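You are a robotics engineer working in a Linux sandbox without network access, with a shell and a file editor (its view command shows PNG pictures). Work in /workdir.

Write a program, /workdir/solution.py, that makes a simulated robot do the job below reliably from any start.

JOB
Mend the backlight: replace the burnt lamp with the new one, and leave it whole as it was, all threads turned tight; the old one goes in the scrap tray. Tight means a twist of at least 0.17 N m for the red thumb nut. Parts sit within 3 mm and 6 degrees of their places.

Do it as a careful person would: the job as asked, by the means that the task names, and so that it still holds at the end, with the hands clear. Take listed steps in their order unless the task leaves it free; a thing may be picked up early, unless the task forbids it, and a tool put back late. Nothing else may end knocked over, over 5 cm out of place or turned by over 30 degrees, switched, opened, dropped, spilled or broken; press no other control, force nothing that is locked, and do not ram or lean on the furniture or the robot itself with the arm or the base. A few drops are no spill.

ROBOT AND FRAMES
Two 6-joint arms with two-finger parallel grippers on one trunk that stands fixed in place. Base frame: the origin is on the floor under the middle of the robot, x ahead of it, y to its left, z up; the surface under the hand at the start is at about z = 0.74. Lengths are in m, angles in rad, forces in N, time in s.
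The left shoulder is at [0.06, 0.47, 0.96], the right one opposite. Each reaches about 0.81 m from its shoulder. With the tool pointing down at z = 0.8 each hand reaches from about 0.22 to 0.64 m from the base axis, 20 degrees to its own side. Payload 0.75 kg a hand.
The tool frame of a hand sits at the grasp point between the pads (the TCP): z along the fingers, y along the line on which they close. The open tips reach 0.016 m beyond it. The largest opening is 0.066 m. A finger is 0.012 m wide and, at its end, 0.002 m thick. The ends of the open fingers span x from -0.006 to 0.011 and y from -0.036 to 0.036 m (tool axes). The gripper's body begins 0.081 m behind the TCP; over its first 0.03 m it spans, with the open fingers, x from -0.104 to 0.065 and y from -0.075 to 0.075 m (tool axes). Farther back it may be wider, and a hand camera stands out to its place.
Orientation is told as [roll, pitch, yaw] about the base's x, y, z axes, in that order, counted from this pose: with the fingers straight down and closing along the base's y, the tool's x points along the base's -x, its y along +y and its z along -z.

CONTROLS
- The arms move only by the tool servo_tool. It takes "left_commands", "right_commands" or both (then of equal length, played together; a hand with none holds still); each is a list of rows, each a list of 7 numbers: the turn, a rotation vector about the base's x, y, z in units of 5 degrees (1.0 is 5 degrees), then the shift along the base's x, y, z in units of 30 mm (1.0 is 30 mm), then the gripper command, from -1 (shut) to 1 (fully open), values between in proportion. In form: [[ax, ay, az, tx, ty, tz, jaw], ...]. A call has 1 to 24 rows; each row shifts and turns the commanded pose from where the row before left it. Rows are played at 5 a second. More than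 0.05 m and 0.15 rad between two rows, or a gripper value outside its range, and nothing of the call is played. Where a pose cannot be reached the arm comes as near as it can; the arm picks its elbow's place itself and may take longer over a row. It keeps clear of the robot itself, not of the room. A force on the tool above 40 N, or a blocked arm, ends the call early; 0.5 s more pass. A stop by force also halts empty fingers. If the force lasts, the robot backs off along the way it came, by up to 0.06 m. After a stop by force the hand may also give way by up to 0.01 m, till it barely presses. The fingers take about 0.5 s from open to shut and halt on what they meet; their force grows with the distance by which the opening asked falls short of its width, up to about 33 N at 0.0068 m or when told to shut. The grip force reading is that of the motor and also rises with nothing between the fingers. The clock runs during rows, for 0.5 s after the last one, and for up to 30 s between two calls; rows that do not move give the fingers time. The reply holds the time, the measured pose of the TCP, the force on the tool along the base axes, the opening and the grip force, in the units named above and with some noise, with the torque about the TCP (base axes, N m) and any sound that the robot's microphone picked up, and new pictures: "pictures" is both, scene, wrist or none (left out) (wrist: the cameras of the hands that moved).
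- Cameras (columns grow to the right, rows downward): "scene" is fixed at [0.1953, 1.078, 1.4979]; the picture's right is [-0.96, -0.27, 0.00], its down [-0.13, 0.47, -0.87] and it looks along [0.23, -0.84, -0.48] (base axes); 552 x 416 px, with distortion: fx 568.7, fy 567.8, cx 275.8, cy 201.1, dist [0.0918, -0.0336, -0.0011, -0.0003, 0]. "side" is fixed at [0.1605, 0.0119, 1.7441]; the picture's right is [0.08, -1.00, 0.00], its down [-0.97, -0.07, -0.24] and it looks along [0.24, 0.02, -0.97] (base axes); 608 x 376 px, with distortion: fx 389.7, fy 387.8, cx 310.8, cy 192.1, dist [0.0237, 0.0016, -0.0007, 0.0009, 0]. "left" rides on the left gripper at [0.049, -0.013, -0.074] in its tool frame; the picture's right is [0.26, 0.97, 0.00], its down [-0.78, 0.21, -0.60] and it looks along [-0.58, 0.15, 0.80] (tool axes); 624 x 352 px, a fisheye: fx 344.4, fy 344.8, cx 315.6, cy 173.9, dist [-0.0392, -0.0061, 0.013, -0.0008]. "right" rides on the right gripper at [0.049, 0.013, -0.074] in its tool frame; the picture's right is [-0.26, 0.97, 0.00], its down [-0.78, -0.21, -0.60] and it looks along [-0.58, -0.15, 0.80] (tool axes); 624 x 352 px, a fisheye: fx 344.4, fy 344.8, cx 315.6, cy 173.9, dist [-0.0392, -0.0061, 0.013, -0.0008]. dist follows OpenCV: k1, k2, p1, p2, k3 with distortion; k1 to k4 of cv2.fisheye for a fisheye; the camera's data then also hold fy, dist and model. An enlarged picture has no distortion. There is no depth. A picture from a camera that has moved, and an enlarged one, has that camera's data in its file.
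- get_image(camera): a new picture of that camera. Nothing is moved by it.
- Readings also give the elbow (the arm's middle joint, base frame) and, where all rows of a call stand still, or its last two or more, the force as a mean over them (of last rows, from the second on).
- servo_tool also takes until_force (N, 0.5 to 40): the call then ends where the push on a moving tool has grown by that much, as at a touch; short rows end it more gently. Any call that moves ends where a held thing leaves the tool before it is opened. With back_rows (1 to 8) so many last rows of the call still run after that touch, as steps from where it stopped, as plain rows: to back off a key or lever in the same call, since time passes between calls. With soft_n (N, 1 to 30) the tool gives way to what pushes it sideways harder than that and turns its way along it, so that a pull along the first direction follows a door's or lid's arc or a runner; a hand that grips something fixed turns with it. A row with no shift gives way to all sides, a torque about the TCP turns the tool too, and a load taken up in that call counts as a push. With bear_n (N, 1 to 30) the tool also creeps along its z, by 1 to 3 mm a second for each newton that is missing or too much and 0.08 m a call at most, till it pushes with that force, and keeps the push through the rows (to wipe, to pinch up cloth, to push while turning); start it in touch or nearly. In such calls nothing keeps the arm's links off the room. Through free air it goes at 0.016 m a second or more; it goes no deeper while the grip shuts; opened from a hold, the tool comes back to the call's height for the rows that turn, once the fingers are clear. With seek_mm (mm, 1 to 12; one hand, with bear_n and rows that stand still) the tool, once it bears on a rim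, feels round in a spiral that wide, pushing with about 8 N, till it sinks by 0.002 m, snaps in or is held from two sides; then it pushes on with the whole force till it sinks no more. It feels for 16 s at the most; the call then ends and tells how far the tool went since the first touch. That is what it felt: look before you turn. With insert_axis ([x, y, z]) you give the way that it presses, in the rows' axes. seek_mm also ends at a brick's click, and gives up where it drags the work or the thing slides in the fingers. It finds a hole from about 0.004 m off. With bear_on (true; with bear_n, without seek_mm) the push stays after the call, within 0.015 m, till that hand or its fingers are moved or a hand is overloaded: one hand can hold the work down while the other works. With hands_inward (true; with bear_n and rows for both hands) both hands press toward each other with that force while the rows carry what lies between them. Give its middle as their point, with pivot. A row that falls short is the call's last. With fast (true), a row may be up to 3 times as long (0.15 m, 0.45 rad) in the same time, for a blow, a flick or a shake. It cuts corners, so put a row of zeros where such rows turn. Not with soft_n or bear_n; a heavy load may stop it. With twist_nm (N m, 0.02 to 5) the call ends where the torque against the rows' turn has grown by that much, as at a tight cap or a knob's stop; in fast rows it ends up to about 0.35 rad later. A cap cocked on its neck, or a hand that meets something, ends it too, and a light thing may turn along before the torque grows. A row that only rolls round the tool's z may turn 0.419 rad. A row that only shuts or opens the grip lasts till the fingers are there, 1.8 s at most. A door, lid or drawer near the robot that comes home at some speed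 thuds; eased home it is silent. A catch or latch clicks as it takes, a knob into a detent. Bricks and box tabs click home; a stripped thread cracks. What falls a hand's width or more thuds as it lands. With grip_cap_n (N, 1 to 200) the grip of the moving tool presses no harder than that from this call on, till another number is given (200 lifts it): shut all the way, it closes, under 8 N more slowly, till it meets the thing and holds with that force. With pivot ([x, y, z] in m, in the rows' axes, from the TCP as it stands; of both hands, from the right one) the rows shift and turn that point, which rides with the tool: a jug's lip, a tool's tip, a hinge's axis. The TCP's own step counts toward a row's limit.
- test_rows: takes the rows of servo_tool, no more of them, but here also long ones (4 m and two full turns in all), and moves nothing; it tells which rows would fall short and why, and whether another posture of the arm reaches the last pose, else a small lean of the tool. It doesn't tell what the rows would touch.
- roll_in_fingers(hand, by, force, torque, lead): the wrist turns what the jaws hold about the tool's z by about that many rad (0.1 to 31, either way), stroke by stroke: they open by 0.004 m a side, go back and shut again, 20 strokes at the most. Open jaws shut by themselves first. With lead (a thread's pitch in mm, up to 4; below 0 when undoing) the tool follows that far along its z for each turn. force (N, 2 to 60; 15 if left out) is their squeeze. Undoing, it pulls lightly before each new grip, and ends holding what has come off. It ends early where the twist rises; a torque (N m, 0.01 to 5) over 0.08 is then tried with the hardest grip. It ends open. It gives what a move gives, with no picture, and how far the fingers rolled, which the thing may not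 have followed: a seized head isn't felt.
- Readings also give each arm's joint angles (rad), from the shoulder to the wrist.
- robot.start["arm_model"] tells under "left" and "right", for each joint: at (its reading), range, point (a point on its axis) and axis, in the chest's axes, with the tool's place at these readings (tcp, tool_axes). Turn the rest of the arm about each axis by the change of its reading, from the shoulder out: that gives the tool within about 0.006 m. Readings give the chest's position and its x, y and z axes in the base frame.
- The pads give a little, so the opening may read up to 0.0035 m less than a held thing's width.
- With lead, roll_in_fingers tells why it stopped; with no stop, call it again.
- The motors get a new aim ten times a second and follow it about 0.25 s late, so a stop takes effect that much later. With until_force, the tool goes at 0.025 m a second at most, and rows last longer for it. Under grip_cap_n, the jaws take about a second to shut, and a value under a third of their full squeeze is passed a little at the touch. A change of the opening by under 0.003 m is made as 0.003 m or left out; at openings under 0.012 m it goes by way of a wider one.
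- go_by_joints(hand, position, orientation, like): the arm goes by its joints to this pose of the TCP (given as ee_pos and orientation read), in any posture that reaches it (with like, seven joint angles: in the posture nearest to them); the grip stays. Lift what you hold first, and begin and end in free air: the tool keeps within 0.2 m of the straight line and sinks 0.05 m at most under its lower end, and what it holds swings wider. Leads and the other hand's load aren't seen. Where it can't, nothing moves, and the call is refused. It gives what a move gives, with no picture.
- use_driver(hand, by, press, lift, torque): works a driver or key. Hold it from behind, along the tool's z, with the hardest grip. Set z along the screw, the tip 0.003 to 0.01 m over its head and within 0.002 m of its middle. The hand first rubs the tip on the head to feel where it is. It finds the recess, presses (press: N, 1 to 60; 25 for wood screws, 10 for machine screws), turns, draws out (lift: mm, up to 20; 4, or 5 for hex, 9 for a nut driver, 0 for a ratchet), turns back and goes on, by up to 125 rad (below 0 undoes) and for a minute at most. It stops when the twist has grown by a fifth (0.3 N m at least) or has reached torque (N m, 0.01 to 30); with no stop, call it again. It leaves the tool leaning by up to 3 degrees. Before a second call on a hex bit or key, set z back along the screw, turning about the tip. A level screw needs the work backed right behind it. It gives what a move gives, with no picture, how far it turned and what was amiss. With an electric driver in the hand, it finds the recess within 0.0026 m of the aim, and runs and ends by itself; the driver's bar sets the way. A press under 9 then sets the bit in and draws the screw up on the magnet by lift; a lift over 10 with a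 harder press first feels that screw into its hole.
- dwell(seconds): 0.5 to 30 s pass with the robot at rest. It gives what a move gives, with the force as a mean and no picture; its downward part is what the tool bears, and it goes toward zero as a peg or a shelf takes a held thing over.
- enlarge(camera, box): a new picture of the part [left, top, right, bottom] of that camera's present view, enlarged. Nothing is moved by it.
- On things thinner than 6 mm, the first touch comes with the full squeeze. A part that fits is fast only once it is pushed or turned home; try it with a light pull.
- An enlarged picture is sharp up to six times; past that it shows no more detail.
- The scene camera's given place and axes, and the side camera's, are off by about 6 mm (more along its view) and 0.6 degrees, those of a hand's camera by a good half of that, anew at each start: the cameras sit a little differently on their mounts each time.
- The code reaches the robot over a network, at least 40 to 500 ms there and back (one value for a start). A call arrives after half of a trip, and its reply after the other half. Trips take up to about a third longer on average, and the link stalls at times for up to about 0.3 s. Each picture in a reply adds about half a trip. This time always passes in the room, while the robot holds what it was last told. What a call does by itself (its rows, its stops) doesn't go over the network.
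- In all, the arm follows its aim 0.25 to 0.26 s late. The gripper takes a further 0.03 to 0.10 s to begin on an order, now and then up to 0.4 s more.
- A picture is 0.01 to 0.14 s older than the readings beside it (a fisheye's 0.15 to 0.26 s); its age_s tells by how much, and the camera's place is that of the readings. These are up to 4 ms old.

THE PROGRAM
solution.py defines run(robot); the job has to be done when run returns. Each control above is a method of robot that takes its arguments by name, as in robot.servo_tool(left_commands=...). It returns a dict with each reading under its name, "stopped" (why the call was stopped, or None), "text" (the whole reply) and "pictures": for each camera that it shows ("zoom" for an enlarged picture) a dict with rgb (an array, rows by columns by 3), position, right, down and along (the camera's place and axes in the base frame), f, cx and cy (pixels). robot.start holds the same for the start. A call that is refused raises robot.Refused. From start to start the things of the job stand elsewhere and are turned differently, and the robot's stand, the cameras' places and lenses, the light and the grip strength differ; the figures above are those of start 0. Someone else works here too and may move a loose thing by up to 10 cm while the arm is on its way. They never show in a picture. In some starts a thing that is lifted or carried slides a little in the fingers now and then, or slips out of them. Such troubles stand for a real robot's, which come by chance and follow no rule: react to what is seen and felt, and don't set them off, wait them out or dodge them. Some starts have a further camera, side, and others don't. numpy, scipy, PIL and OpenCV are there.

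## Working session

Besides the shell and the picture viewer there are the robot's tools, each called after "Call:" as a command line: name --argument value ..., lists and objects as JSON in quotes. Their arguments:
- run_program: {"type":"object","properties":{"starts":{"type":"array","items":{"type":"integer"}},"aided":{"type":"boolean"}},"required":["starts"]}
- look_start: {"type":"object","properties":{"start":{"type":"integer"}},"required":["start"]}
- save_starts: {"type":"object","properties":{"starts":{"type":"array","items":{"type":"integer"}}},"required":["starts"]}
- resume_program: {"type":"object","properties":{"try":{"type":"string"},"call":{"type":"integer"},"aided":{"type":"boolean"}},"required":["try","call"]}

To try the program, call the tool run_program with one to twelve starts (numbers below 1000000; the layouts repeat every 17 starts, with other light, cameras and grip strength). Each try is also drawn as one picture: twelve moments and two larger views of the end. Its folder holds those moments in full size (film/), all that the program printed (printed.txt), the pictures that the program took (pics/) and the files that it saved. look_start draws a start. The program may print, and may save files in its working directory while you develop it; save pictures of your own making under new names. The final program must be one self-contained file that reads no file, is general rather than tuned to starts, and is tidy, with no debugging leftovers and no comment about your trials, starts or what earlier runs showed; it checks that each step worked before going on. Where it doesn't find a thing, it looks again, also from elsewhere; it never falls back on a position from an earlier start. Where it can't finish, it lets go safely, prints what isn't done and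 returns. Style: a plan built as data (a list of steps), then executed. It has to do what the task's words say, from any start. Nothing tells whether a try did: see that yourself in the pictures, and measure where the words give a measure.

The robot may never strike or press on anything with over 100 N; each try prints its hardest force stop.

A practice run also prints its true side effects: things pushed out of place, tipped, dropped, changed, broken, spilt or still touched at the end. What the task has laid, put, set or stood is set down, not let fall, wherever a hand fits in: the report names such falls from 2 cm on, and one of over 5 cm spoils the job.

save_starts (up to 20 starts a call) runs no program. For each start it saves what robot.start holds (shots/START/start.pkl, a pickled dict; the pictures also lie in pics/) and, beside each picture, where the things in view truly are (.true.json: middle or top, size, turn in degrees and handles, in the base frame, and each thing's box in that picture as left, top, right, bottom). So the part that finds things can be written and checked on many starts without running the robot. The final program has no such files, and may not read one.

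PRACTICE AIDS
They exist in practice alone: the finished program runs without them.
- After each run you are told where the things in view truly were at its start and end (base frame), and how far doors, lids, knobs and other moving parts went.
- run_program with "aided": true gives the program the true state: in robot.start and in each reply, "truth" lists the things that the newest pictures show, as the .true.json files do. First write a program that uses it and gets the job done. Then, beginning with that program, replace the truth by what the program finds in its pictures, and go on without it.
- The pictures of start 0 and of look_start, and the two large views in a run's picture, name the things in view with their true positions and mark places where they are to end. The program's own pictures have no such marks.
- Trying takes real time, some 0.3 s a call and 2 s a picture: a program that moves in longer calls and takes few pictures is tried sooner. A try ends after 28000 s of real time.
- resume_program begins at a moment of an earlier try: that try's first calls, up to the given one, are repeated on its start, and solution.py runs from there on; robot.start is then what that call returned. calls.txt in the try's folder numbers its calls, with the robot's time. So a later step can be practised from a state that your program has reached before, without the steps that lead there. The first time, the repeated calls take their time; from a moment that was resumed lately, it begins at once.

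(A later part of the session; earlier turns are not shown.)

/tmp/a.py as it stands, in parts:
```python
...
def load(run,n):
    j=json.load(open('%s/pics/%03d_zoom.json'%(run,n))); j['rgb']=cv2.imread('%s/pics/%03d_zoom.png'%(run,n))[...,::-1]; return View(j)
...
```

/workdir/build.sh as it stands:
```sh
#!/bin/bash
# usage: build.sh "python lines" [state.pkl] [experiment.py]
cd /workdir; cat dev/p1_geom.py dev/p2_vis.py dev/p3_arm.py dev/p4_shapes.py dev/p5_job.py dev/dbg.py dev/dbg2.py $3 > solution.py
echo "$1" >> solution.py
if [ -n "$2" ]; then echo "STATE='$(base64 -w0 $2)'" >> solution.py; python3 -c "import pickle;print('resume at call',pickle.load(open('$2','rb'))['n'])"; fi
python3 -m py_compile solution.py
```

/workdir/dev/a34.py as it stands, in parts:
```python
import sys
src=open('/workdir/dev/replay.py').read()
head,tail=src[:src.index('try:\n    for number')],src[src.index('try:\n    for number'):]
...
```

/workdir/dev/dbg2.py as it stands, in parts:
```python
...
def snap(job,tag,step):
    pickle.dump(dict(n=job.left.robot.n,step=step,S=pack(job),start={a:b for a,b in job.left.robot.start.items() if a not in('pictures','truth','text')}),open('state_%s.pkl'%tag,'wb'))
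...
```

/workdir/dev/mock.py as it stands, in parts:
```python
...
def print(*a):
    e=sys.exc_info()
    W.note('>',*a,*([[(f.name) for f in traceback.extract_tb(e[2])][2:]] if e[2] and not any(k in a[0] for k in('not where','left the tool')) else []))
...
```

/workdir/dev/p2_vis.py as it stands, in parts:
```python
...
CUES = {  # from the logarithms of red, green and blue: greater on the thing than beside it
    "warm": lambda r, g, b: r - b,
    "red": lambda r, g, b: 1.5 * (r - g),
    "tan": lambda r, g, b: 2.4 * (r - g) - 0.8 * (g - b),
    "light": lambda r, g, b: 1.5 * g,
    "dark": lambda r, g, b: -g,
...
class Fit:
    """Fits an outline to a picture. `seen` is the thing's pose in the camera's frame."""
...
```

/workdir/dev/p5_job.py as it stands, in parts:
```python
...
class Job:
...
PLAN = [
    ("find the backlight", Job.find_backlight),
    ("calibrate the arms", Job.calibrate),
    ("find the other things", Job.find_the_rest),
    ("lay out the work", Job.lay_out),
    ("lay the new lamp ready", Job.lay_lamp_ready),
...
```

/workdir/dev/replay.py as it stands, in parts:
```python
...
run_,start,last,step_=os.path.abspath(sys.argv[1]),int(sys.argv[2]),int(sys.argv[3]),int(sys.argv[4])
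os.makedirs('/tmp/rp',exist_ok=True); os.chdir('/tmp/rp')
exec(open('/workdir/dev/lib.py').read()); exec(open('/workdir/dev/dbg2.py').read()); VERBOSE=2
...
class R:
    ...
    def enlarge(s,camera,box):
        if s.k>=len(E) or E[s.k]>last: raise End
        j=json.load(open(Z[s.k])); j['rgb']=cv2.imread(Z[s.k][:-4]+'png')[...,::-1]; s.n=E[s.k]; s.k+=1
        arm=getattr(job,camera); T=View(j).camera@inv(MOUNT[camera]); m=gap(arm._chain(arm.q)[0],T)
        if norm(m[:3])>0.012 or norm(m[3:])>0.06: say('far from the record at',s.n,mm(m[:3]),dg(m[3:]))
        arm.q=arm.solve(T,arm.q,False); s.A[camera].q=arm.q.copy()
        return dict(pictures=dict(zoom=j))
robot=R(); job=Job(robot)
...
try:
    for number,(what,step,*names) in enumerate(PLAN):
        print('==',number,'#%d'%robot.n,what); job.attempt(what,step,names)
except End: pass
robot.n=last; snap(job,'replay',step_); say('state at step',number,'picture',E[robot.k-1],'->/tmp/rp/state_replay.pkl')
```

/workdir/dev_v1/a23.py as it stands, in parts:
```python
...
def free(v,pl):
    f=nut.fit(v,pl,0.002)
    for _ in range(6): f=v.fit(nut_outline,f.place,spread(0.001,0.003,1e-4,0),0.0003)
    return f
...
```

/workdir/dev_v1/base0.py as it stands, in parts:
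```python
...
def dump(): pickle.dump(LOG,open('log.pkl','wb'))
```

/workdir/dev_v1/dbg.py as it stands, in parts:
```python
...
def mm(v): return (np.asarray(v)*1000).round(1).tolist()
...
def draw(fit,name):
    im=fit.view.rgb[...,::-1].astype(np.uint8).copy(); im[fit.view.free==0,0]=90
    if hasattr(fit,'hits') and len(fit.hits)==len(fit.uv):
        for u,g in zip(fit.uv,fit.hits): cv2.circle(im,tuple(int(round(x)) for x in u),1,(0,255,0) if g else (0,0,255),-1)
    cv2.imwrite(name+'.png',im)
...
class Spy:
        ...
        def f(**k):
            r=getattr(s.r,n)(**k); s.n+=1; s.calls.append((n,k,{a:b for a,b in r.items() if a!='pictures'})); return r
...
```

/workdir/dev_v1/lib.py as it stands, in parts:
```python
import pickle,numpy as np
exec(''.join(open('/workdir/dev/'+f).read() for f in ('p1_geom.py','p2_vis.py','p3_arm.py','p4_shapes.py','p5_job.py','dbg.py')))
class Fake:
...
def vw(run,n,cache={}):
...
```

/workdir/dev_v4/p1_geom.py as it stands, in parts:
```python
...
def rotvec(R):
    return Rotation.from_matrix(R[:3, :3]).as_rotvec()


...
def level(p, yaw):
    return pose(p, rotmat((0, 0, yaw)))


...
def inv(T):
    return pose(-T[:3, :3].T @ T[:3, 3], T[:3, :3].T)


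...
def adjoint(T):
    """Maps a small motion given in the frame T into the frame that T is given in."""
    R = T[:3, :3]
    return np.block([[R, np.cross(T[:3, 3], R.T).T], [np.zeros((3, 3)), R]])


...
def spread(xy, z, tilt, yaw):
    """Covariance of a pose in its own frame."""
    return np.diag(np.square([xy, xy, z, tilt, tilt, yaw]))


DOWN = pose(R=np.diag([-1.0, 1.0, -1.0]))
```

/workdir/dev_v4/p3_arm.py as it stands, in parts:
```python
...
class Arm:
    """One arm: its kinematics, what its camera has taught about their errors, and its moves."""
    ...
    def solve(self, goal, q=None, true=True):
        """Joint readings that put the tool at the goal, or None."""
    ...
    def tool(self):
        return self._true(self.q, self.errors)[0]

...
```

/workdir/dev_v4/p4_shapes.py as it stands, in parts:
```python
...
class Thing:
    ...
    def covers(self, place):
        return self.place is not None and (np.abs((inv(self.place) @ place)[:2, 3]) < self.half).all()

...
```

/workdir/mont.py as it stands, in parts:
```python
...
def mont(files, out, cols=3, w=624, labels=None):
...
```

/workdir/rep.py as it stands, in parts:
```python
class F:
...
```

View /workdir/view/m.png

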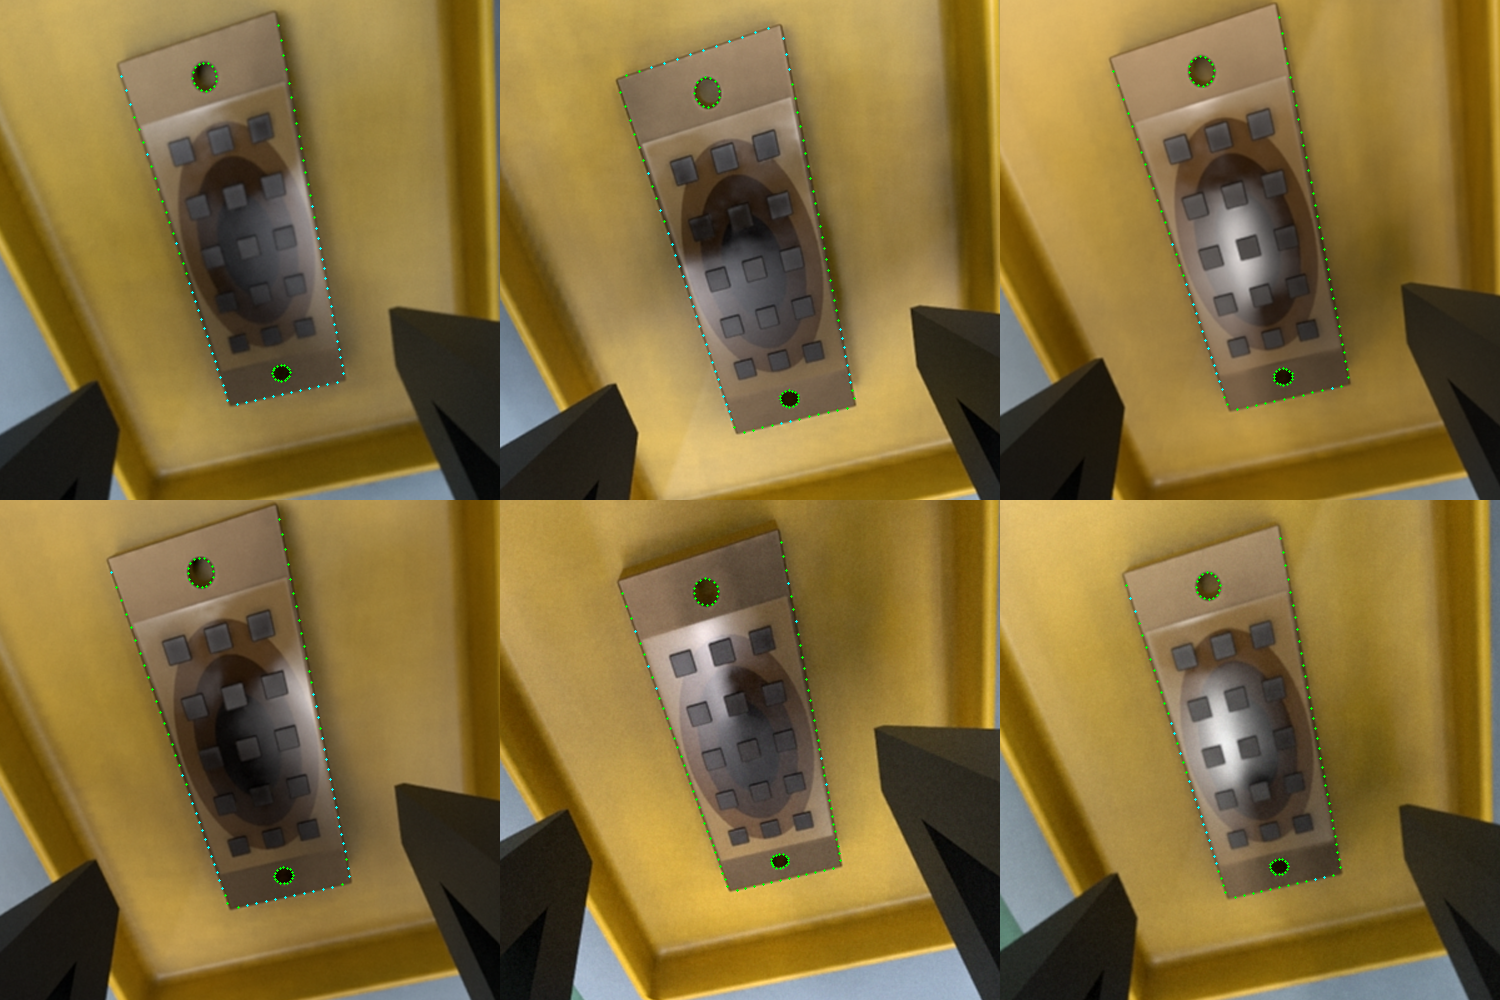

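```bash
cd /workdir && cat > dev/a36.py <<'EOF'
import sys
src=open('/workdir/dev/replay.py').read()
head,tail=src[:src.index('try:\n    for number')],src[src.index('try:\n    for number'):]
exec(head)
REC=[]
_f0=Fit.__init__
def f1(s,view,outline,guess,doubt,rough=0.0):
    _f0(s,view,outline,guess,doubt,rough)
    if outline is burnt_outline and s.share>0.5 and not any(r[0]==robot.n for r in REC):
        import copy; v=copy.copy(view); v.free=view.free.copy(); REC.append((robot.n,v,guess,doubt,job.tray.covers(view.camera@s.seen)))
Fit.__init__=f1
_fl=Job.fit_lamp
def stop(s): raise End
PLAN[10]=('x',stop)
exec(tail)
pickle.dump(REC,open('/tmp/rec_%d.pkl'%start,'wb'))
EOF
for r in 058_start45 058_start46 060_start48 060_start49 060_start50 060_start51 060_start55; do python3 dev/a36.py runs/$r ${r#*start} 600 9 >/dev/null 2>&1; done
cat > dev/a37.py <<'EOF'
exec(open('/workdir/dev/lib.py').read())
import glob,re,os
R=[r for f in sorted(glob.glob('/tmp/rec_*.pkl')) for r in pickle.load(open(f,'rb'))]
# dev runs: the sighting in the tray
for run in sorted(glob.glob('/workdir/runs/0[3-5]*')):
    if not os.path.exists(run+'/log.txt'): continue
    txt=open(run+'/log.txt').read()
    if '== 9 ' not in txt: continue
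    for m in re.finditer(r'#(\d+) sight . burnt lamp \((\S+) (\S+) (\S+)\|(\S+) t',txt):
        try: v=vw(run,int(m[1]))
        except Exception as e: continue
        pl=level(np.array([float(m[i]) for i in (2,3,4)])/1000+[0.001,0.001,0],np.radians(float(m[5]))); g=inv(v.camera)@pl
        R.append((int(m[1]),v,g,v.doubt+adjoint(g)@spread(0.003,0.002,0.004,0.03)@adjoint(g).T,pl[2,3]>0.7505))
base=None
for k,c in ((0,0),(1.5,0.3),(1.5,0.35),(1.5,0.4),(2.5,0.35),(2.5,0.4),(2.5,0.45),(3.5,0.45)):
    CUES['tan']=lambda r,g,b: 2.4*(r-g)-0.8*(g-b)-k*np.maximum(g-b-c,0)
    F_=[Fit(v,burnt_outline,g,d) for n,v,g,d,t in R]; S=np.array([f.share for f in F_]); T=np.array([r[4] for r in R]); X=np.array([f.seen[:3,3] for f in F_])
    base=X if base is None else base
    print(k,c,'tray',np.sort(S[T]).round(2)[:10],'n',T.sum(),'| else',np.sort(S[~T]).round(2)[:6],S[~T].mean().round(3),'shift',mm(np.abs(X-base).max(0)))
EOF
python3 dev/a37.py
```

```text
0 0 tray [0.55 0.62 0.63 0.66 0.71 0.71 0.74 0.75 0.76 0.76] n 29 | else [0.77 0.85 0.88 0.9  0.91 0.92] 0.975 shift [0.0, 0.0, 0.0]
1.5 0.3 tray [0.75 0.89 0.89 0.9  0.92 0.92 0.93 0.93 0.93 0.95] n 29 | else [0.77 0.85 0.88 0.89 0.91 0.92] 0.974 shift [0.5, 1.2, 1.5]
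1.5 0.35 tray [0.75 0.84 0.87 0.88 0.89 0.89 0.9  0.91 0.92 0.92] n 29 | else [0.77 0.85 0.88 0.9  0.91 0.92] 0.975 shift [0.5, 1.2, 1.5]
1.5 0.4 tray [0.74 0.74 0.75 0.83 0.84 0.85 0.86 0.86 0.87 0.87] n 29 | else [0.77 0.85 0.88 0.9  0.91 0.92] 0.975 shift [0.5, 1.2, 1.4]
2.5 0.35 tray [0.75 0.85 0.88 0.88 0.91 0.91 0.92 0.92 0.92 0.93] n 29 | else [0.77 0.85 0.88 0.9  0.91 0.92] 0.975 shift [0.5, 1.1, 1.4]
2.5 0.4 tray [0.74 0.75 0.77 0.83 0.86 0.87 0.87 0.87 0.87 0.87] n 29 | else [0.77 0.85 0.88 0.9  0.91 0.92] 0.975 shift [0.5, 1.2, 1.3]
2.5 0.45 tray [0.65 0.66 0.74 0.76 0.78 0.78 0.79 0.79 0.84 0.85] n 29 | else [0.77 0.85 0.88 0.9  0.91 0.92] 0.975 shift [0.4, 1.2, 1.2]
3.5 0.45 tray [0.65 0.66 0.75 0.76 0.78 0.79 0.81 0.81 0.84 0.85] n 29 | else [0.77 0.85 0.88 0.9  0.91 0.92] 0.975 shift [0.4, 1.2, 1.2]
```

```bash
cd /workdir && python3 - <<'EOF'
from rep import F
f=F('p2_vis.py')
f('''2.4 * (r - g) - 0.8 * (g - b),''','''2.4 * (r - g) - 0.8 * (g - b) - 1.5 * np.maximum(g - b - 0.35, 0),''')
EOF
cat > dev/a38.py <<'EOF'
import sys
src=open('/workdir/dev/replay.py').read().replace("'/tmp/rp'","'/tmp/rp%d'%start")
head,tail=src[:src.index('try:\n    for number')],src[src.index('try:\n    for number'):]
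head=head.replace("say('far from the record at',s.n,mm(m[:3]),dg(m[3:]))","FAR.append(s.n)\n        if len(FAR)>2 and FAR[-1]-FAR[-3]<25: raise End")
FAR=[]
exec(head)
REC=[]
_g0=Fit.good
def g1(s,share=0.55,count=25):
    fr=sys._getframe(1); r=_g0(s,share,count)
    REC.append((start,robot.n,fr.f_code.co_name,s.outline.__name__,round(share,2),count,s.share,s.count,r,bool(job.left.held or job.right.held))); return r
Fit.good=g1
exec(tail.replace("robot.n=last; snap(job,'replay',step_); say('state at step',number,'picture',E[robot.k-1],'->/tmp/rp/state_replay.pkl')","say(start,'to step',number,'call',robot.n,'of',E[-1],FAR)"))
pickle.dump(REC,open('/tmp/good_%d.pkl'%start,'wb'))
EOF
nproc; ls shots | tr '\n' ' '; for r in 058_start44 058_start45 058_start46 058_start47 060_start48 060_start49 060_start50 060_start51 060_start52 060_start55 054_start42; do python3 dev/a38.py runs/$r ${r#*start} 2000 9 2>&1 | tail -1; done
```

```text
2
0 1 10 1001 11 12 13 14 15 16 17 18 19 2 20 21 22 23 24 25 26 27 28 29 3 30 31 32 33 34 4 42 44 45 46 47 48 49 5 50 50002 51 52 55 6 7 777003 8 9 44 to step 4 call 128 of 963 [119, 123, 128]
45 to step 10 call 434 of 942 [421, 428, 434]
46 to step 16 call 929 of 929 [849]
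47 to step 5 call 126 of 883 [120, 123, 126]
48 to step 14 call 793 of 1051 [484, 772, 787, 793]
49 to step 17 call 862 of 862 []
50 to step 16 call 854 of 854 []
51 to step 17 call 803 of 803 []
52 to step 5 call 188 of 999 [38, 182, 185, 188]
55 to step 16 call 857 of 857 [805, 838, 842, 857]
42 to step 8 call 379 of 430 [365, 372, 379]
```

```bash
cd /workdir && cat > dev/a39.py <<'EOF'
import pickle,glob,collections,numpy as np
LIM={44:115,45:417,46:900,47:115,48:770,52:178,55:800,42:350,50:820}
R=[r for f in glob.glob('/tmp/good_*.pkl') for r in pickle.load(open(f,'rb')) if r[1]<=LIM.get(r[0],9999)]
G=collections.defaultdict(list)
for r in R: G[(r[2],r[3],r[4],r[5],r[9])].append(r)
for k,v in sorted(G.items()):
    ok=[r for r in v if r[8]]; bad=[r for r in v if not r[8]]
    print(k,'n',len(v),'low',[(round(r[6],2),r[0],r[1]) for r in sorted(ok,key=lambda r:r[6])[:2]],'mincount',min([r[7] for r in ok],default=None),'| fails',len(bad),[(round(r[6],2),r[7],r[0],r[1]) for r in sorted(bad,key=lambda r:-r[6])[:2]])
EOF
python3 dev/a39.py | sed 's/np.float64//g'
```

```text
('<genexpr>', 'fingers', 0.7, 25, False) n 44 low [((0.86), 51, 46), ((0.87), 47, 31)] mincount 95 | fails 0 []
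('confirm', 'new_outline', 0.7, 25, False) n 11 low [((0.98), 46, 57), ((1.0), 52, 56)] mincount 236 | fails 0 []
('confirm', 'rails_outline', 0.7, 25, False) n 11 low [((0.94), 46, 64), ((0.99), 45, 67)] mincount 214 | fails 0 []
('confirm', 'tray_outline', 0.7, 25, False) n 11 low [((0.97), 51, 57), ((0.97), 48, 52)] mincount 70 | fails 0 []
('confirm', 'whole_outline', 0.7, 25, False) n 11 low [((0.97), 47, 13), ((0.97), 49, 13)] mincount 244 | fails 0 []
('confirm_fallen', 'new_outline', 0.7, 25, False) n 4 low [((1.0), 52, 87), ((1.0), 52, 92)] mincount 242 | fails 0 []
('confirm_fallen', 'nut_outline', 0.7, 25, False) n 2 low [((1.0), 49, 524), ((1.0), 49, 529)] mincount 69 | fails 0 []
('gauge_nut', 'nut_outline', 0.6, 25, True) n 13 low [((1.0), 46, 553), ((1.0), 46, 568)] mincount 39 | fails 0 []
('in_hand', 'burnt_outline', 0.6, 25, True) n 34 low [((0.77), 50, 357), ((0.85), 50, 352)] mincount 71 | fails 0 []
('in_hand', 'burnt_outline', 0.75, 25, True) n 34 low [((0.77), 50, 357), ((0.85), 50, 352)] mincount 71 | fails 0 []
('in_hand', 'new_outline', 0.6, 25, True) n 61 low [((0.82), 50, 95), ((0.83), 47, 79)] mincount 182 | fails 0 []
('in_hand', 'new_outline', 0.75, 25, True) n 61 low [((0.82), 50, 95), ((0.83), 47, 79)] mincount 182 | fails 0 []
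('in_hand', 'nut_outline', 0.6, 25, True) n 92 low [((0.95), 49, 558), ((1.0), 46, 233)] mincount 36 | fails 1 [((0.0), 0, 48, 767)]
('in_hand', 'nut_outline', 0.75, 25, True) n 92 low [((0.95), 49, 558), ((1.0), 46, 233)] mincount 36 | fails 1 [((0.0), 0, 48, 767)]
('in_hand', 'pile_outline', 0.6, 25, True) n 56 low [((0.81), 50, 469), ((0.84), 50, 325)] mincount 146 | fails 0 []
('in_hand', 'pile_outline', 0.75, 25, True) n 56 low [((0.81), 50, 469), ((0.84), 50, 325)] mincount 146 | fails 0 []
('nut_height', 'nut_outline', 0.6, 25, False) n 258 low [((0.97), 55, 602), ((0.99), 55, 582)] mincount 68 | fails 0 []
('search', 'new_outline', 0.6, 25, False) n 31 low [((0.61), 52, 83), ((0.61), 52, 83)] mincount 51 | fails 14 [((0.6), 73, 48, 122), ((0.57), 69, 48, 122)]
('search', 'new_outline', 0.7, 25, False) n 46 low [((0.71), 50, 61), ((0.72), 45, 55)] mincount 45 | fails 33 [((0.55), 42, 55, 52), ((0.52), 63, 55, 52)]
('search', 'nut_outline', 0.6, 25, False) n 3 low [((0.73), 49, 520), ((1.0), 49, 520)] mincount 51 | fails 0 []
('search', 'rails_outline', 0.7, 25, False) n 28 low [((0.88), 55, 64), ((0.93), 45, 64)] mincount 187 | fails 14 [((0.54), 109, 47, 58), ((0.52), 103, 51, 75)]
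('search', 'tray_outline', 0.7, 25, False) n 11 low [((0.95), 50, 49), ((0.98), 52, 38)] mincount 36 | fails 0 []
('search', 'whole_outline', 0.7, 25, False) n 19 low [((0.92), 42, 10), ((0.92), 42, 10)] mincount 105 | fails 7 [((0.63), 115, 50, 14), ((0.54), 161, 55, 6)]
('sight', 'base_edges', 0.62, 25, False) n 26 low [((0.98), 49, 461), ((0.98), 51, 438)] mincount 92 | fails 0 []
('sight', 'base_edges', 0.62, 25, True) n 28 low [((0.96), 51, 432), ((0.96), 51, 429)] mincount 47 | fails 0 []
('sight', 'base_edges', 0.8, 25, False) n 26 low [((0.98), 49, 461), ((0.98), 51, 438)] mincount 92 | fails 0 []
('sight', 'base_edges', 0.8, 25, True) n 28 low [((0.96), 51, 432), ((0.96), 51, 429)] mincount 47 | fails 0 []
('sight', 'burnt_outline', 0.47, 25, False) n 27 low [((0.84), 48, 515), ((0.88), 46, 427)] mincount 97 | fails 0 []
('sight', 'burnt_outline', 0.8, 25, False) n 27 low [((0.84), 48, 515), ((0.88), 46, 427)] mincount 97 | fails 0 []
('sight', 'new_outline', 0.62, 25, False) n 78 low [((0.91), 44, 103), ((0.92), 52, 133)] mincount 207 | fails 2 [((0.05), 12, 52, 75), ((0.05), 12, 48, 114)]
('sight', 'new_outline', 0.8, 25, False) n 78 low [((0.91), 44, 103), ((0.92), 52, 133)] mincount 207 | fails 2 [((0.05), 12, 52, 75), ((0.0), 0, 48, 114)]
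('sight', 'nut_outline', 0.62, 25, False) n 41 low [((1.0), 46, 244), ((1.0), 46, 340)] mincount 69 | fails 1 [((0.27), 19, 49, 512)]
('sight', 'nut_outline', 0.8, 25, False) n 41 low [((1.0), 46, 244), ((1.0), 46, 340)] mincount 69 | fails 1 [((0.0), 0, 49, 512)]
('sight', 'pile_outline', 0.62, 25, False) n 25 low [((0.99), 49, 472), ((0.99), 51, 449)] mincount 211 | fails 0 []
('sight', 'pile_outline', 0.8, 25, False) n 25 low [((0.99), 49, 472), ((0.99), 51, 449)] mincount 211 | fails 0 []
('sight', 'tray_outline', 0.62, 25, True) n 7 low [((0.98), 48, 506), ((0.98), 49, 410)] mincount 48 | fails 0 []
('sight', 'tray_outline', 0.8, 25, True) n 7 low [((0.98), 48, 506), ((0.98), 49, 410)] mincount 48 | fails 0 []
('sight', 'whole_outline', 0.62, 25, False) n 347 low [((0.94), 51, 583), ((0.94), 51, 589)] mincount 88 | fails 0 []
('sight', 'whole_outline', 0.62, 25, True) n 77 low [((0.88), 55, 546), ((0.88), 55, 693)] mincount 90 | fails 0 []
('sight', 'whole_outline', 0.8, 25, False) n 347 low [((0.94), 51, 583), ((0.94), 51, 589)] mincount 88 | fails 0 []
('sight', 'whole_outline', 0.8, 25, True) n 77 low [((0.88), 55, 546), ((0.88), 55, 693)] mincount 90 | fails 0 []
('study', 'tray_outline', 0.65, 40, False) n 22 low [((0.91), 48, 55), ((0.96), 50, 55)] mincount 75 | fails 0 []
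('study', 'whole_outline', 0.65, 40, False) n 90 low [((0.94), 50, 137), ((0.96), 50, 30)] mincount 231 | fails 0 []
```

```bash
cd /workdir && sed -n '/== 12/,$p' /tmp/rp48/log.txt | cut -c1-150 | head -70; python3 - <<'EOF'
import glob,os,sys
sys.path.insert(0,'/workdir'); from mont import mont
run='/workdir/runs/060_start48'
E=[int(l.split()[0]) for l in open(run+'/calls.txt') if l.split()[-1]=='enlarge']
Z=sorted(glob.glob(run+'/pics/*_zoom.png'),key=lambda f:int(os.path.basename(f).split('_')[0]))
sel=[(e,z) for e,z in zip(E,Z) if 735<=e<=900]
mont([z for e,z in sel][:24],'/workdir/view/m.png',6,280,[str(e) for e,z in sel][:24])
EOF
```

```text
== 12 #616 put the near thumb nut on its stud
   #620 sight l thumb nut (355.6 345.4 748.6|-180.0 t0.0) 1.0 69
   #624 sight l thumb nut (355.0 345.6 748.9|-180.0 t0.0) 1.0 69
   #631 in hand thumb nut [0.2, -0.5, -0.0] [0.0, 0.0, 0.0] 1.0 40 w 0.023
   #636 in hand thumb nut [0.0, -0.2, -0.0] [0.0, -0.0, -0.0] 1.0 40 w 0.023
   #636 sight l backlight (376.5 104.4 748.1|-90.1 t0.2) 1.0 115
   #644 in hand thumb nut [0.1, 0.2, -0.0] [0.0, -0.0, 0.0] 1.0 40 w 0.023
   #644 sight l backlight (376.1 104.3 748.1|-90.1 t0.3) 1.0 113
   #649 sight l backlight (376.5 104.5 747.9|-90.0 t0.3) 0.95 111
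   #652 in hand thumb nut [0.1, -0.2, -0.0] [0.0, -0.0, 0.0] 1.0 40 w 0.023
   #652 sight l backlight (376.6 104.3 748.4|-90.1 t0.3) 1.0 90
   #656 in hand thumb nut [-0.1, -0.0, -0.0] [0.0, -0.0, -0.0] 1.0 40 w 0.023
   #656 sight l backlight (376.5 104.5 748.2|-90.1 t0.3) 0.99 112
   #661 sight l backlight (376.2 104.9 748.1|-90.0 t0.4) 1.0 125
   #661 over seat [-0.6, -0.5, 5.6] hold [3.4, 0.2, 21.1]
h4.9 == 13 #666 screw it down tight
h7.5 h7.3 h6.0 h5.1 h4.2 h3.3 h2.5 h1.6 wind 2.8>2.38 True tz0.30 lag0.006
== 14 #721 put the far thumb nut on its stud
   #750 sight l thumb nut (452.1 96.0 748.0|150.0 t0.0) 1.0 70
   #754 sight l thumb nut (452.2 95.9 747.9|150.0 t0.0) 1.0 69
   #767 in hand thumb nut [0.0, 0.0, 0.0] [0.0, 0.0, 0.0] 0.0 0 w 0.023
put the far thumb nut on its stud: the thumb nut has slipped
   #772 in hand thumb nut [0.0, 0.0, 0.0] [0.0, 0.0, 0.0] 0.0 0 w 0.023
   #772 press thumb nut from [69.7, 63.9, -98.0] to [0.1, 0.2, -0.3] [0.06, -0.01, -0.03] F [0, 0, 0]
   #787 sight l thumb nut (451.8 96.4 748.0|120.0 t0.1) 0.32 22
put the far thumb nut on its stud: the thumb nut is not where it was
```

View /workdir/view/m.png

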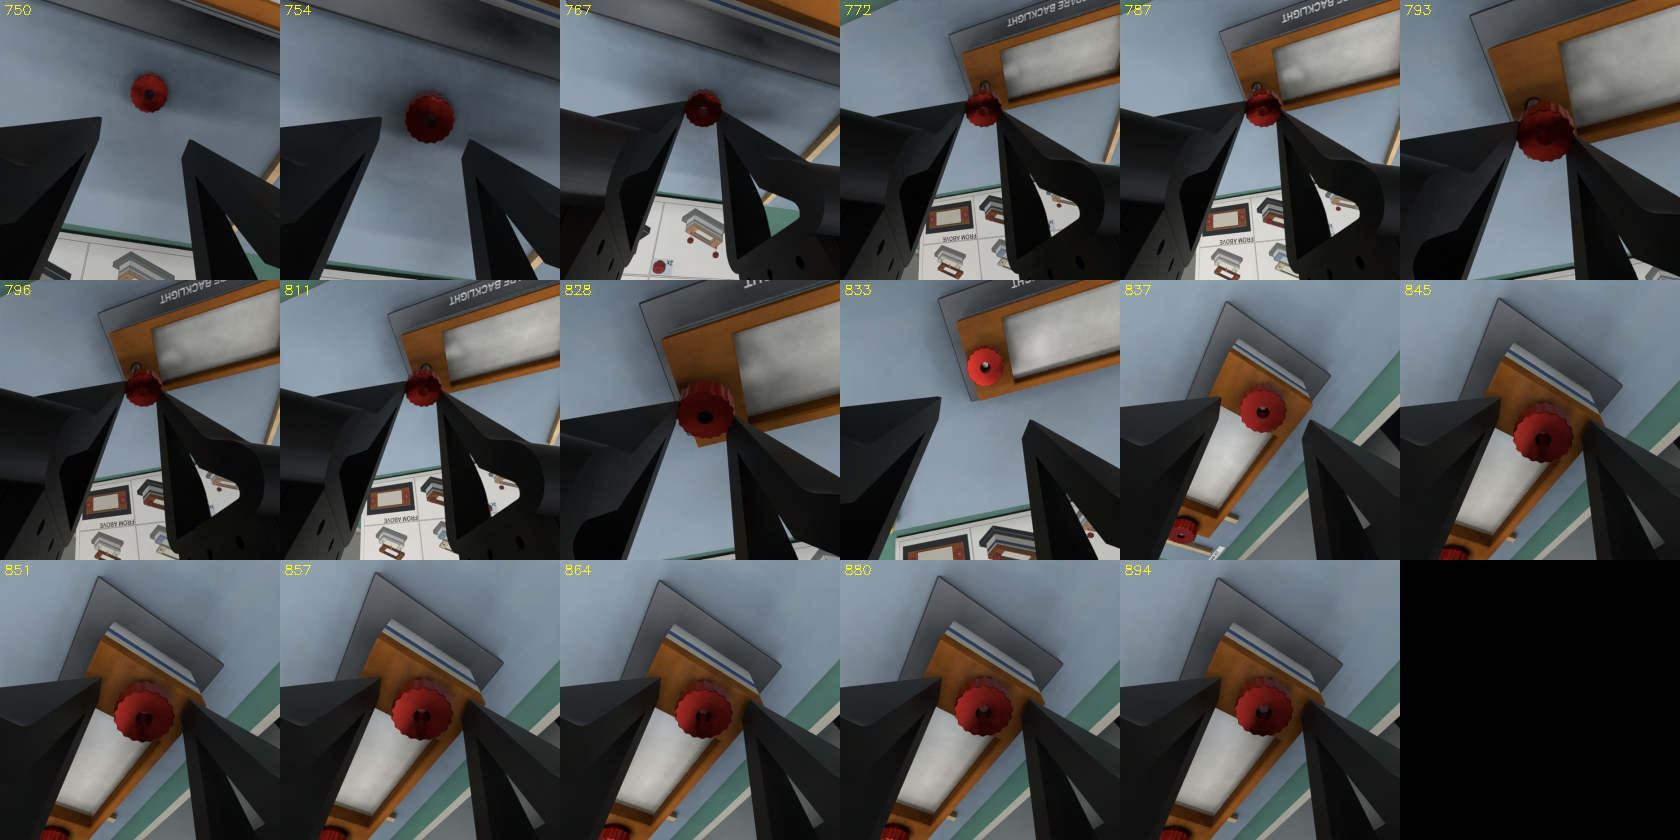

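```bash
cd /workdir && sed "s#/workdir/dev/'+f#/workdir/'+('dev/' if f=='dbg.py' else 'dev_v4/')+f#" dev/lib.py > /tmp/lib4.py && sed "s#replay.py').read()#replay.py').read().replace('/workdir/dev/lib.py','/tmp/lib4.py')#" dev/a38.py > /tmp/a38_4.py && python3 /tmp/a38_4.py runs/060_start48 48 2000 9 | tail -1;  sed -n '/== 14/,$p' /tmp/rp48/log.txt | cut -c1-150 | head -12
```

```text
48 to step 14 call 793 of 1051 [484, 772, 787, 793]
== 14 #721 put the far thumb nut on its stud
   #750 sight l thumb nut (452.0 96.0 748.0|150.0 t0.0) 1.0 70
   #754 sight l thumb nut (452.2 96.0 747.9|150.0 t0.0) 1.0 69
   #767 in hand thumb nut [0.0, 0.0, 0.0] [0.0, 0.0, 0.0] 0.0 0 w 0.023
put the far thumb nut on its stud: the thumb nut has slipped
   #772 in hand thumb nut [0.0, 0.0, 0.0] [0.0, 0.0, 0.0] 0.0 0 w 0.023
   #772 press thumb nut from [69.7, 63.9, -98.0] to [0.1, 0.2, -0.3] [0.06, -0.02, -0.03] F [0, 0, 0]
   #787 sight l thumb nut (451.8 96.4 748.0|120.0 t0.1) 0.31 22
put the far thumb nut on its stud: the thumb nut is not where it was
```

```bash
cd /workdir && cat > /tmp/a40.py <<'EOF'
src=open('/workdir/dev/a38.py').read()
src=src.replace("REC=[]\n","""REC=[]
_ih2=Arm.in_hand
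def ih(s,view):
    if s.held.round: say(robot.n,'hold',mm(s.hold[:3,3]),dg(rotvec(s.hold)),P(s.tool@DOWN))
    f=_ih2(s,view)
    if robot.n==767: say(mm(s.hold[:3,3]),f.uv.mean(0),len(f.uv)); draw(f,'/workdir/view/m'); raise End
    return f
Arm.in_hand=ih
""")
exec(src)
EOF
python3 /tmp/a40.py runs/060_start48 48 2000 9 | tail -8; sed -n 750,768p runs/060_start48/calls.txt | tr '\n' ';'
```

```text
631 hold [3.0, 0.0, 20.6] [155.88, -90.0, 0.0] (353.9 342.9 781.5|-59.9 t0.8)
636 hold [3.6, 0.1, 20.6] [-155.88, 90.0, -0.0] (379.7 169.3 861.1|-60.2 t0.1)
644 hold [3.7, 0.2, 20.6] [-155.88, 90.0, -0.0] (387.3 171.2 855.7|-60.2 t1.3)
652 hold [3.2, 0.1, 21.1] [-155.88, 90.0, -0.0] (384.9 173.9 848.7|-60.1 t0.2)
656 hold [3.4, 0.1, 21.1] [-155.88, 90.0, -0.0] (380.3 169.6 849.1|-60.1 t0.3)
767 hold [2.8, -0.0, 20.7] [173.87, 46.59, 0.0] (460.2 91.6 791.8|-0.8 t0.9)
[2.8, -0.0, 20.7] [306.2579 293.2129] 40
48 to step 14 call 767 of 1051 [484]
750 918.1 s enlarge;751 919.5 s servo_tool;752 921.1 s servo_tool;753 921.9 s servo_tool;754 921.9 s enlarge;755 922.8 s servo_tool;756 924.3 s servo_tool;757 925.1 s servo_tool;758 925.9 s servo_tool;759 926.6 s servo_tool;760 927.4 s servo_tool;761 928.1 s servo_tool;762 928.9 s servo_tool;763 929.6 s servo_tool;764 931.0 s servo_tool;765 932.4 s servo_tool;766 933.1 s servo_tool;767 933.2 s enlarge;768 935.2 s servo_tool;
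```

View /workdir/view/m.png

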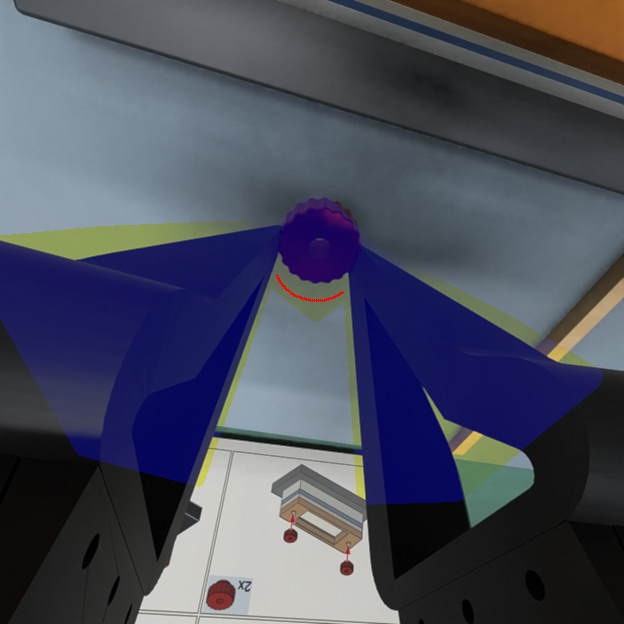

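```bash
cd /workdir && cat > /tmp/a41.py <<'EOF'
src=open('/workdir/dev/a38.py').read()
src=src.replace("FAR=[]\n","""FAR=[]
head=head.replace("        arm.q=arm.solve(T,arm.q,False); s.A","        qn=arm.solve(T,arm.q,False); ROW.append('%d %s z%.0f dq %s'%(s.n,mm(m[:3]),T[2,3]*1000,mm(qn-arm.q)))\\n        arm.q=arm.solve(T,arm.q,False); s.A")
ROW=[]
""")
exec(src)
say('\n'.join(ROW[-42:]))
EOF
python3 /tmp/a41.py runs/060_start48 48 770 9 | tail -42; sed -n 715,752p runs/060_start48/calls.txt | tr '\n' ';'
```

```text
521 [-0.3, -0.7, 0.8] z828 dq [3.7, -1.9, -0.4, -4.8, 1.6, 7.9]
525 [-0.3, -0.4, 0.6] z787 dq [3.1, -1.7, 0.1, -5.2, 1.2, 7.9]
534 [-2.5, 0.2, -4.7] z778 dq [6.6, 12.0, 0.7, -10.3, -1.2, 16.5]
539 [1.0, -0.1, 1.1] z859 dq [0.5, -2.3, -0.1, -5.4, -2.6, 2.8]
542 [2.4, 0.3, 2.0] z799 dq [-2.2, -2.4, -3.5, -5.8, 1.5, -0.9]
547 [0.1, 0.6, 1.1] z795 dq [-0.3, -2.7, 0.9, -1.9, 2.4, -4.3]
552 [1.5, -1.7, 4.3] z787 dq [1.2, -9.3, 0.6, -4.1, -4.1, 6.3]
555 [2.1, -1.3, 1.8] z784 dq [-0.9, -0.8, -5.8, -2.0, -0.1, -5.1]
561 [-0.5, -0.2, 2.1] z842 dq [2.2, -2.6, -3.3, -2.9, 8.1, 2.1]
564 [0.1, 1.4, 2.3] z851 dq [-0.0, -6.5, 3.0, -5.6, 3.4, -5.1]
568 [-0.7, 2.1, 0.6] z877 dq [-2.5, -5.3, 6.7, -2.5, -1.1, -5.5]
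572 [0.6, -1.0, 2.8] z835 dq [2.2, -6.7, 1.3, -2.5, -2.8, 6.8]
581 [-1.3, 1.2, -2.9] z858 dq [1.3, -1.7, 13.9, -6.4, -14.3, 4.3]
585 [-2.2, -0.1, 0.1] z862 dq [5.7, 0.3, -1.2, -5.6, 8.9, 8.9]
593 [0.5, 0.5, -0.8] z850 dq [-0.4, 2.8, -2.0, -2.9, 2.0, -2.6]
600 [0.2, 0.3, 0.3] z820 dq [1.2, -0.2, -0.9, -5.8, 2.0, 1.7]
603 [0.0, 0.2, 2.0] z813 dq [1.9, -3.2, -2.1, -6.9, 6.9, 1.8]
606 [0.3, 0.3, 0.5] z804 dq [1.3, 1.4, -5.0, -6.6, 8.4, 2.5]
609 [0.3, -0.1, 0.5] z792 dq [1.8, 1.5, -5.0, -6.4, 6.6, 6.3]
615 [0.4, -0.0, 3.2] z885 dq [2.4, -0.2, -11.3, -7.8, 16.4, 7.5]
616 [0.0, -0.0, 0.1] z885 dq [0.0, -0.2, -0.1, -0.1, 0.1, 0.0]
620 [1.8, -0.6, 0.7] z833 dq [2.2, 1.3, -5.4, -5.8, 0.9, 8.9]
624 [0.6, -0.5, 1.1] z791 dq [3.2, -0.3, -5.7, -7.1, 9.0, 5.2]
631 [-2.6, -0.2, -3.0] z781 dq [8.3, 8.7, 0.9, -13.2, 1.9, 20.1]
636 [1.1, 0.3, 3.6] z861 dq [-0.2, -6.3, -3.3, -5.4, 5.9, 1.1]
644 [0.8, 0.1, 3.9] z856 dq [-0.3, -8.9, -0.0, -3.3, 2.1, 0.8]
649 [2.1, -0.3, 7.3] z844 dq [-1.1, -18.3, 2.7, -4.1, -2.9, 1.0]
652 [-0.3, 0.3, -1.1] z849 dq [0.9, 1.0, 2.6, -2.7, -3.0, 2.3]
656 [0.5, 1.2, -0.1] z849 dq [-0.9, -0.4, 1.2, -4.9, 0.6, 2.6]
661 [0.5, -0.6, 1.4] z839 dq [2.0, -1.9, -2.2, -4.5, 1.1, -1.5]
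666 [-0.2, 1.1, -0.2] z902 dq [0.7, 0.4, -0.2, -5.5, 4.9, 5.2]
671 [1.3, -1.6, 1.2] z869 dq [1.6, 1.1, -6.3, -2.7, 0.2, 0.9]
684 [0.3, -0.2, 0.8] z841 dq [0.6, -0.6, -2.1, -2.1, 2.5, -1.6]
690 [-0.5, 0.3, -0.9] z839 dq [-0.4, 2.6, -0.8, 1.6, 2.6, 1.4]
696 [-0.1, 0.4, -1.1] z838 dq [0.1, 3.2, -1.2, -1.7, 2.2, -0.4]
702 [-0.3, -0.0, -0.5] z837 dq [0.4, 1.9, -1.1, 0.3, 1.9, -0.1]
708 [-0.3, 0.9, -0.7] z836 dq [-0.2, 1.3, 0.5, -2.4, 2.3, 2.5]
714 [-0.8, 0.7, -0.1] z836 dq [1.0, 1.2, -2.0, -2.5, 8.3, -3.3]
721 [0.1, 0.8, 0.2] z835 dq [0.1, -0.7, 0.1, -4.4, 2.7, 6.9]
750 [2.0, -1.8, 5.2] z839 dq [1.5, -2.9, -12.8, -4.5, 7.2, 0.7]
754 [3.4, -1.7, 2.9] z794 dq [-0.3, 5.1, -20.5, -5.1, 10.9, -6.6]
767 [5.3, -4.1, 8.7] z793 dq [-0.3, -2.4, -26.9, -2.9, 12.9, -12.3]
715 879.0 s servo_tool;716 880.4 s servo_tool;717 883.8 s servo_tool;718 885.1 s servo_tool;719 888.5 s servo_tool;720 889.2 s servo_tool;721 889.3 s enlarge;722 890.8 s servo_tool;723 891.6 s servo_tool;724 892.3 s servo_tool;725 893.1 s servo_tool;726 893.9 s servo_tool;727 894.6 s servo_tool;728 895.4 s servo_tool;729 896.1 s servo_tool;730 896.9 s servo_tool;731 897.6 s servo_tool;732 898.4 s servo_tool;733 899.2 s servo_tool;734 899.9 s servo_tool;735 900.7 s servo_tool;736 901.4 s servo_tool;737 902.2 s servo_tool;738 902.9 s servo_tool;739 903.7 s servo_tool;740 904.5 s servo_tool;741 905.2 s servo_tool;742 906.0 s servo_tool;743 906.7 s servo_tool;744 907.9 s servo_tool;745 909.1 s servo_tool;746 914.7 s servo_tool;747 915.9 s servo_tool;748 917.3 s servo_tool;749 918.1 s servo_tool;750 918.1 s enlarge;751 919.5 s servo_tool;752 921.1 s servo_tool;
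```

```bash
cd /workdir && ./build.sh "VERBOSE=2; TRIES=6" && python3 dev/mock.py 0 5 1 2>&1 | tail -3
```

```text
    #177 find_backlight: moved new (538.8 36.5 748.0|83.4 t0.0)
    #182 find_backlight: > find the backlight: 'Fit' object has no attribute 'eye' ['find', 'search', 'fit', 'fit', '_fit', '_lay_out']
    #184 let_go: > Not done: find the backlight; calibrate the arms; find the other things; lay out the work; lay the new lamp ready; draw the backlight within easy reach; take off the near thumb nut; take off the far thumb nut; lift the frames off the studs; put 
```

Call:
run_program --starts '[48]' --aided true

```text
start 48: the program ran to its end; ended at 1217 s after 1072 calls; force stops 0; side effects: none; picture: runs/062_start48/film.png
truly, at the start (base frame, m): new lamp middle [0.327, -0.275, 0.753], turned -17.0 degrees; white reflector middle [0.475, 0.04, 0.774], turned -90.0 degrees; blue diffuser frame middle [0.475, 0.04, 0.788], turned -90.0 degrees; opal pane middle [0.475, 0.04, 0.796], turned -90.0 degrees; wooden field frame middle [0.475, 0.04, 0.806], turned -90.0 degrees; red thumb nut middle [0.475, 0.108, 0.819], turned -90.0 degrees; red thumb nut middle [0.475, -0.028, 0.819], turned -90.0 degrees; scrap tray top [0.495, -0.178, 0.752], turned 150.0 degrees; repair kit board middle [0.45, 0.04, 0.748], turned -90.0 degrees; backlight base middle [0.475, 0.04, 0.786], turned -90.0 degrees; scrap tray middle [0.495, -0.178, 0.76], turned -30.0 degrees; backlight leaflet middle [0.725, 0.013, 0.873], turned -89.0 degrees
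truly, at the end (base frame, m): new lamp middle [0.477, 0.041, 0.769], turned -90.0 degrees; white reflector middle [0.477, 0.041, 0.774], turned -90.0 degrees; blue diffuser frame middle [0.477, 0.041, 0.788], turned -90.0 degrees; opal pane middle [0.477, 0.041, 0.796], turned -90.0 degrees; wooden field frame middle [0.477, 0.041, 0.806], turned -90.0 degrees; red thumb nut middle [0.476, 0.108, 0.819], turned -77.0 degrees; red thumb nut middle [0.477, -0.028, 0.819], turned -136.0 degrees; burnt lamp middle [0.497, -0.177, 0.757], turned 150.0 degrees; scrap tray top [0.495, -0.178, 0.752], turned 149.0 degrees; scrap tray middle [0.495, -0.178, 0.76], turned -31.0 degrees; repair kit board middle [0.45, 0.04, 0.748], turned -90.0 degrees; backlight base middle [0.476, 0.04, 0.786], turned -90.0 degrees
done #1072
```

```bash
cd /workdir; grep -n "s.cues" dev/mock.py | head -3; sed -n '/== 13/,$p' runs/062_start48/log.txt | cut -c1-150 | head -90
```

```text
131:    s.view,s.outline,s.guess,s.doubt,s.seen,s.left,s.share,s.count,s.cues=view,outline,guess,doubt,guess,doubt,0.,0,{}
h5.7 == 13 #618 screw it down tight
h6.8 h6.9 h5.7 h4.8 h3.9 h3.0 h2.2 h1.4 wind 2.8>-2.39 True tz0.30 lag0.031
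== 14 #714 put the far thumb nut on its stud
   #719 sight l thumb nut (452.8 94.9 748.1|149.8 t0.0) 1.0 70
   #723 sight l thumb nut (452.7 94.9 748.0|149.8 t0.0) 1.0 70
   #730 in hand thumb nut [-0.5, -0.6, 0.0] [0.0, -0.0, 0.0] 1.0 43 w 0.0237
   #735 in hand thumb nut [-0.2, -0.1, 0.0] [-0.0, -0.0, 0.0] 1.0 43 w 0.0237
   #735 sight l backlight (376.7 107.1 747.6|-90.6 t0.4) 1.0 230
   #746 in hand thumb nut [-0.0, -0.0, 0.0] [-0.0, -0.0, 0.0] 1.0 43 w 0.0237
   #746 sight l backlight (376.8 106.9 747.8|-90.6 t0.4) 0.96 210
   #753 sight l backlight (376.9 107.0 747.6|-90.6 t0.4) 0.93 128
   #756 in hand thumb nut [0.1, 0.3, -0.0] [-0.0, 0.0, -0.0] 1.0 39 w 0.0234
   #756 sight l backlight (376.9 107.0 748.1|-90.6 t0.4) 1.0 200
   #765 in hand thumb nut [0.1, 0.0, -0.0] [0.0, 0.0, -0.0] 1.0 39 w 0.0234
   #765 sight l backlight (376.7 107.0 747.6|-90.6 t0.4) 1.0 198
   #773 sight l backlight (377.1 106.7 747.5|-90.7 t0.3) 0.95 126
   #773 over seat [-0.9, 1.2, 14.9] hold [5.4, -0.5, 16.1]
   #774 sight l backlight (377.0 106.8 747.5|-90.7 t0.3) 0.95 125
   #777 sight l backlight (377.3 106.8 747.4|-90.6 t0.3) 0.95 123
   #777 over seat [0.7, 5.0, 10.6] hold [2.2, 0.1, 20.0]
   #780 in hand thumb nut [0.1, 0.3, -0.0] [-0.0, 0.0, -0.0] 1.0 41 w 0.0231
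   #780 sight l backlight (377.0 106.9 747.7|-90.6 t0.4) 1.0 208
   #795 in hand thumb nut [0.0, 0.0, -0.0] [-0.0, -0.0, -0.0] 1.0 41 w 0.0231
   #795 sight l backlight (376.8 107.0 747.9|-90.6 t0.4) 1.0 213
   #805 sight l backlight (376.9 107.1 747.5|-90.6 t0.4) 0.99 132
   #805 over seat [-0.8, -0.2, 9.9] hold [2.4, -0.1, 20.0]
   #808 sight l backlight (377.0 107.2 747.6|-90.7 t0.4) 1.0 129
   #808 over seat [-0.0, -0.4, 7.0] hold [2.4, -0.1, 20.0]
h5.9 == 15 #813 screw it down tight
h6.0 h6.1 h5.3 h4.4 h3.6 h2.7 h1.8 wind 2.8>-2.80 False tz0.05 lag0.007
h1.0 wind 2.8>-2.62 True tz0.33 lag0.041
== 16 #936 slide the backlight back to its place
   #939 sight l backlight (372.5 106.5 747.9|-93.1 t0.4) 1.0 263
   #943 sight l backlight (372.7 106.9 747.5|-93.1 t0.5) 1.0 249
   #964 sight l backlight (475.7 27.9 747.8|-89.0 t0.5) 1.0 312
   #967 sight l backlight (475.7 28.0 748.0|-89.0 t0.4) 1.0 291
   #971 sight l backlight (475.7 28.4 747.5|-88.9 t0.5) 0.98 251
   #992 sight l backlight (472.9 31.6 748.1|-90.6 t0.4) 1.0 296
   #995 sight l backlight (472.8 31.6 747.8|-90.6 t0.5) 1.0 297
   #999 sight l backlight (473.0 32.0 747.6|-90.6 t0.5) 0.99 250
   #1018 sight l backlight (476.2 29.7 747.8|-88.9 t0.5) 1.0 302
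   #1021 sight l backlight (476.2 29.5 748.0|-88.9 t0.4) 1.0 285
   #1025 sight l backlight (476.1 30.0 747.6|-88.9 t0.5) 0.98 247
   #1047 sight l backlight (473.7 31.5 748.1|-90.0 t0.4) 1.0 292
   #1050 sight l backlight (473.8 31.6 747.8|-90.0 t0.5) 1.0 296
   #1054 sight l backlight (473.8 31.8 747.4|-90.0 t0.5) 0.98 245
   #1068 sight l backlight (477.1 32.1 748.0|-89.1 t0.4) 1.0 298
== 17 #1068 clear the hands
```

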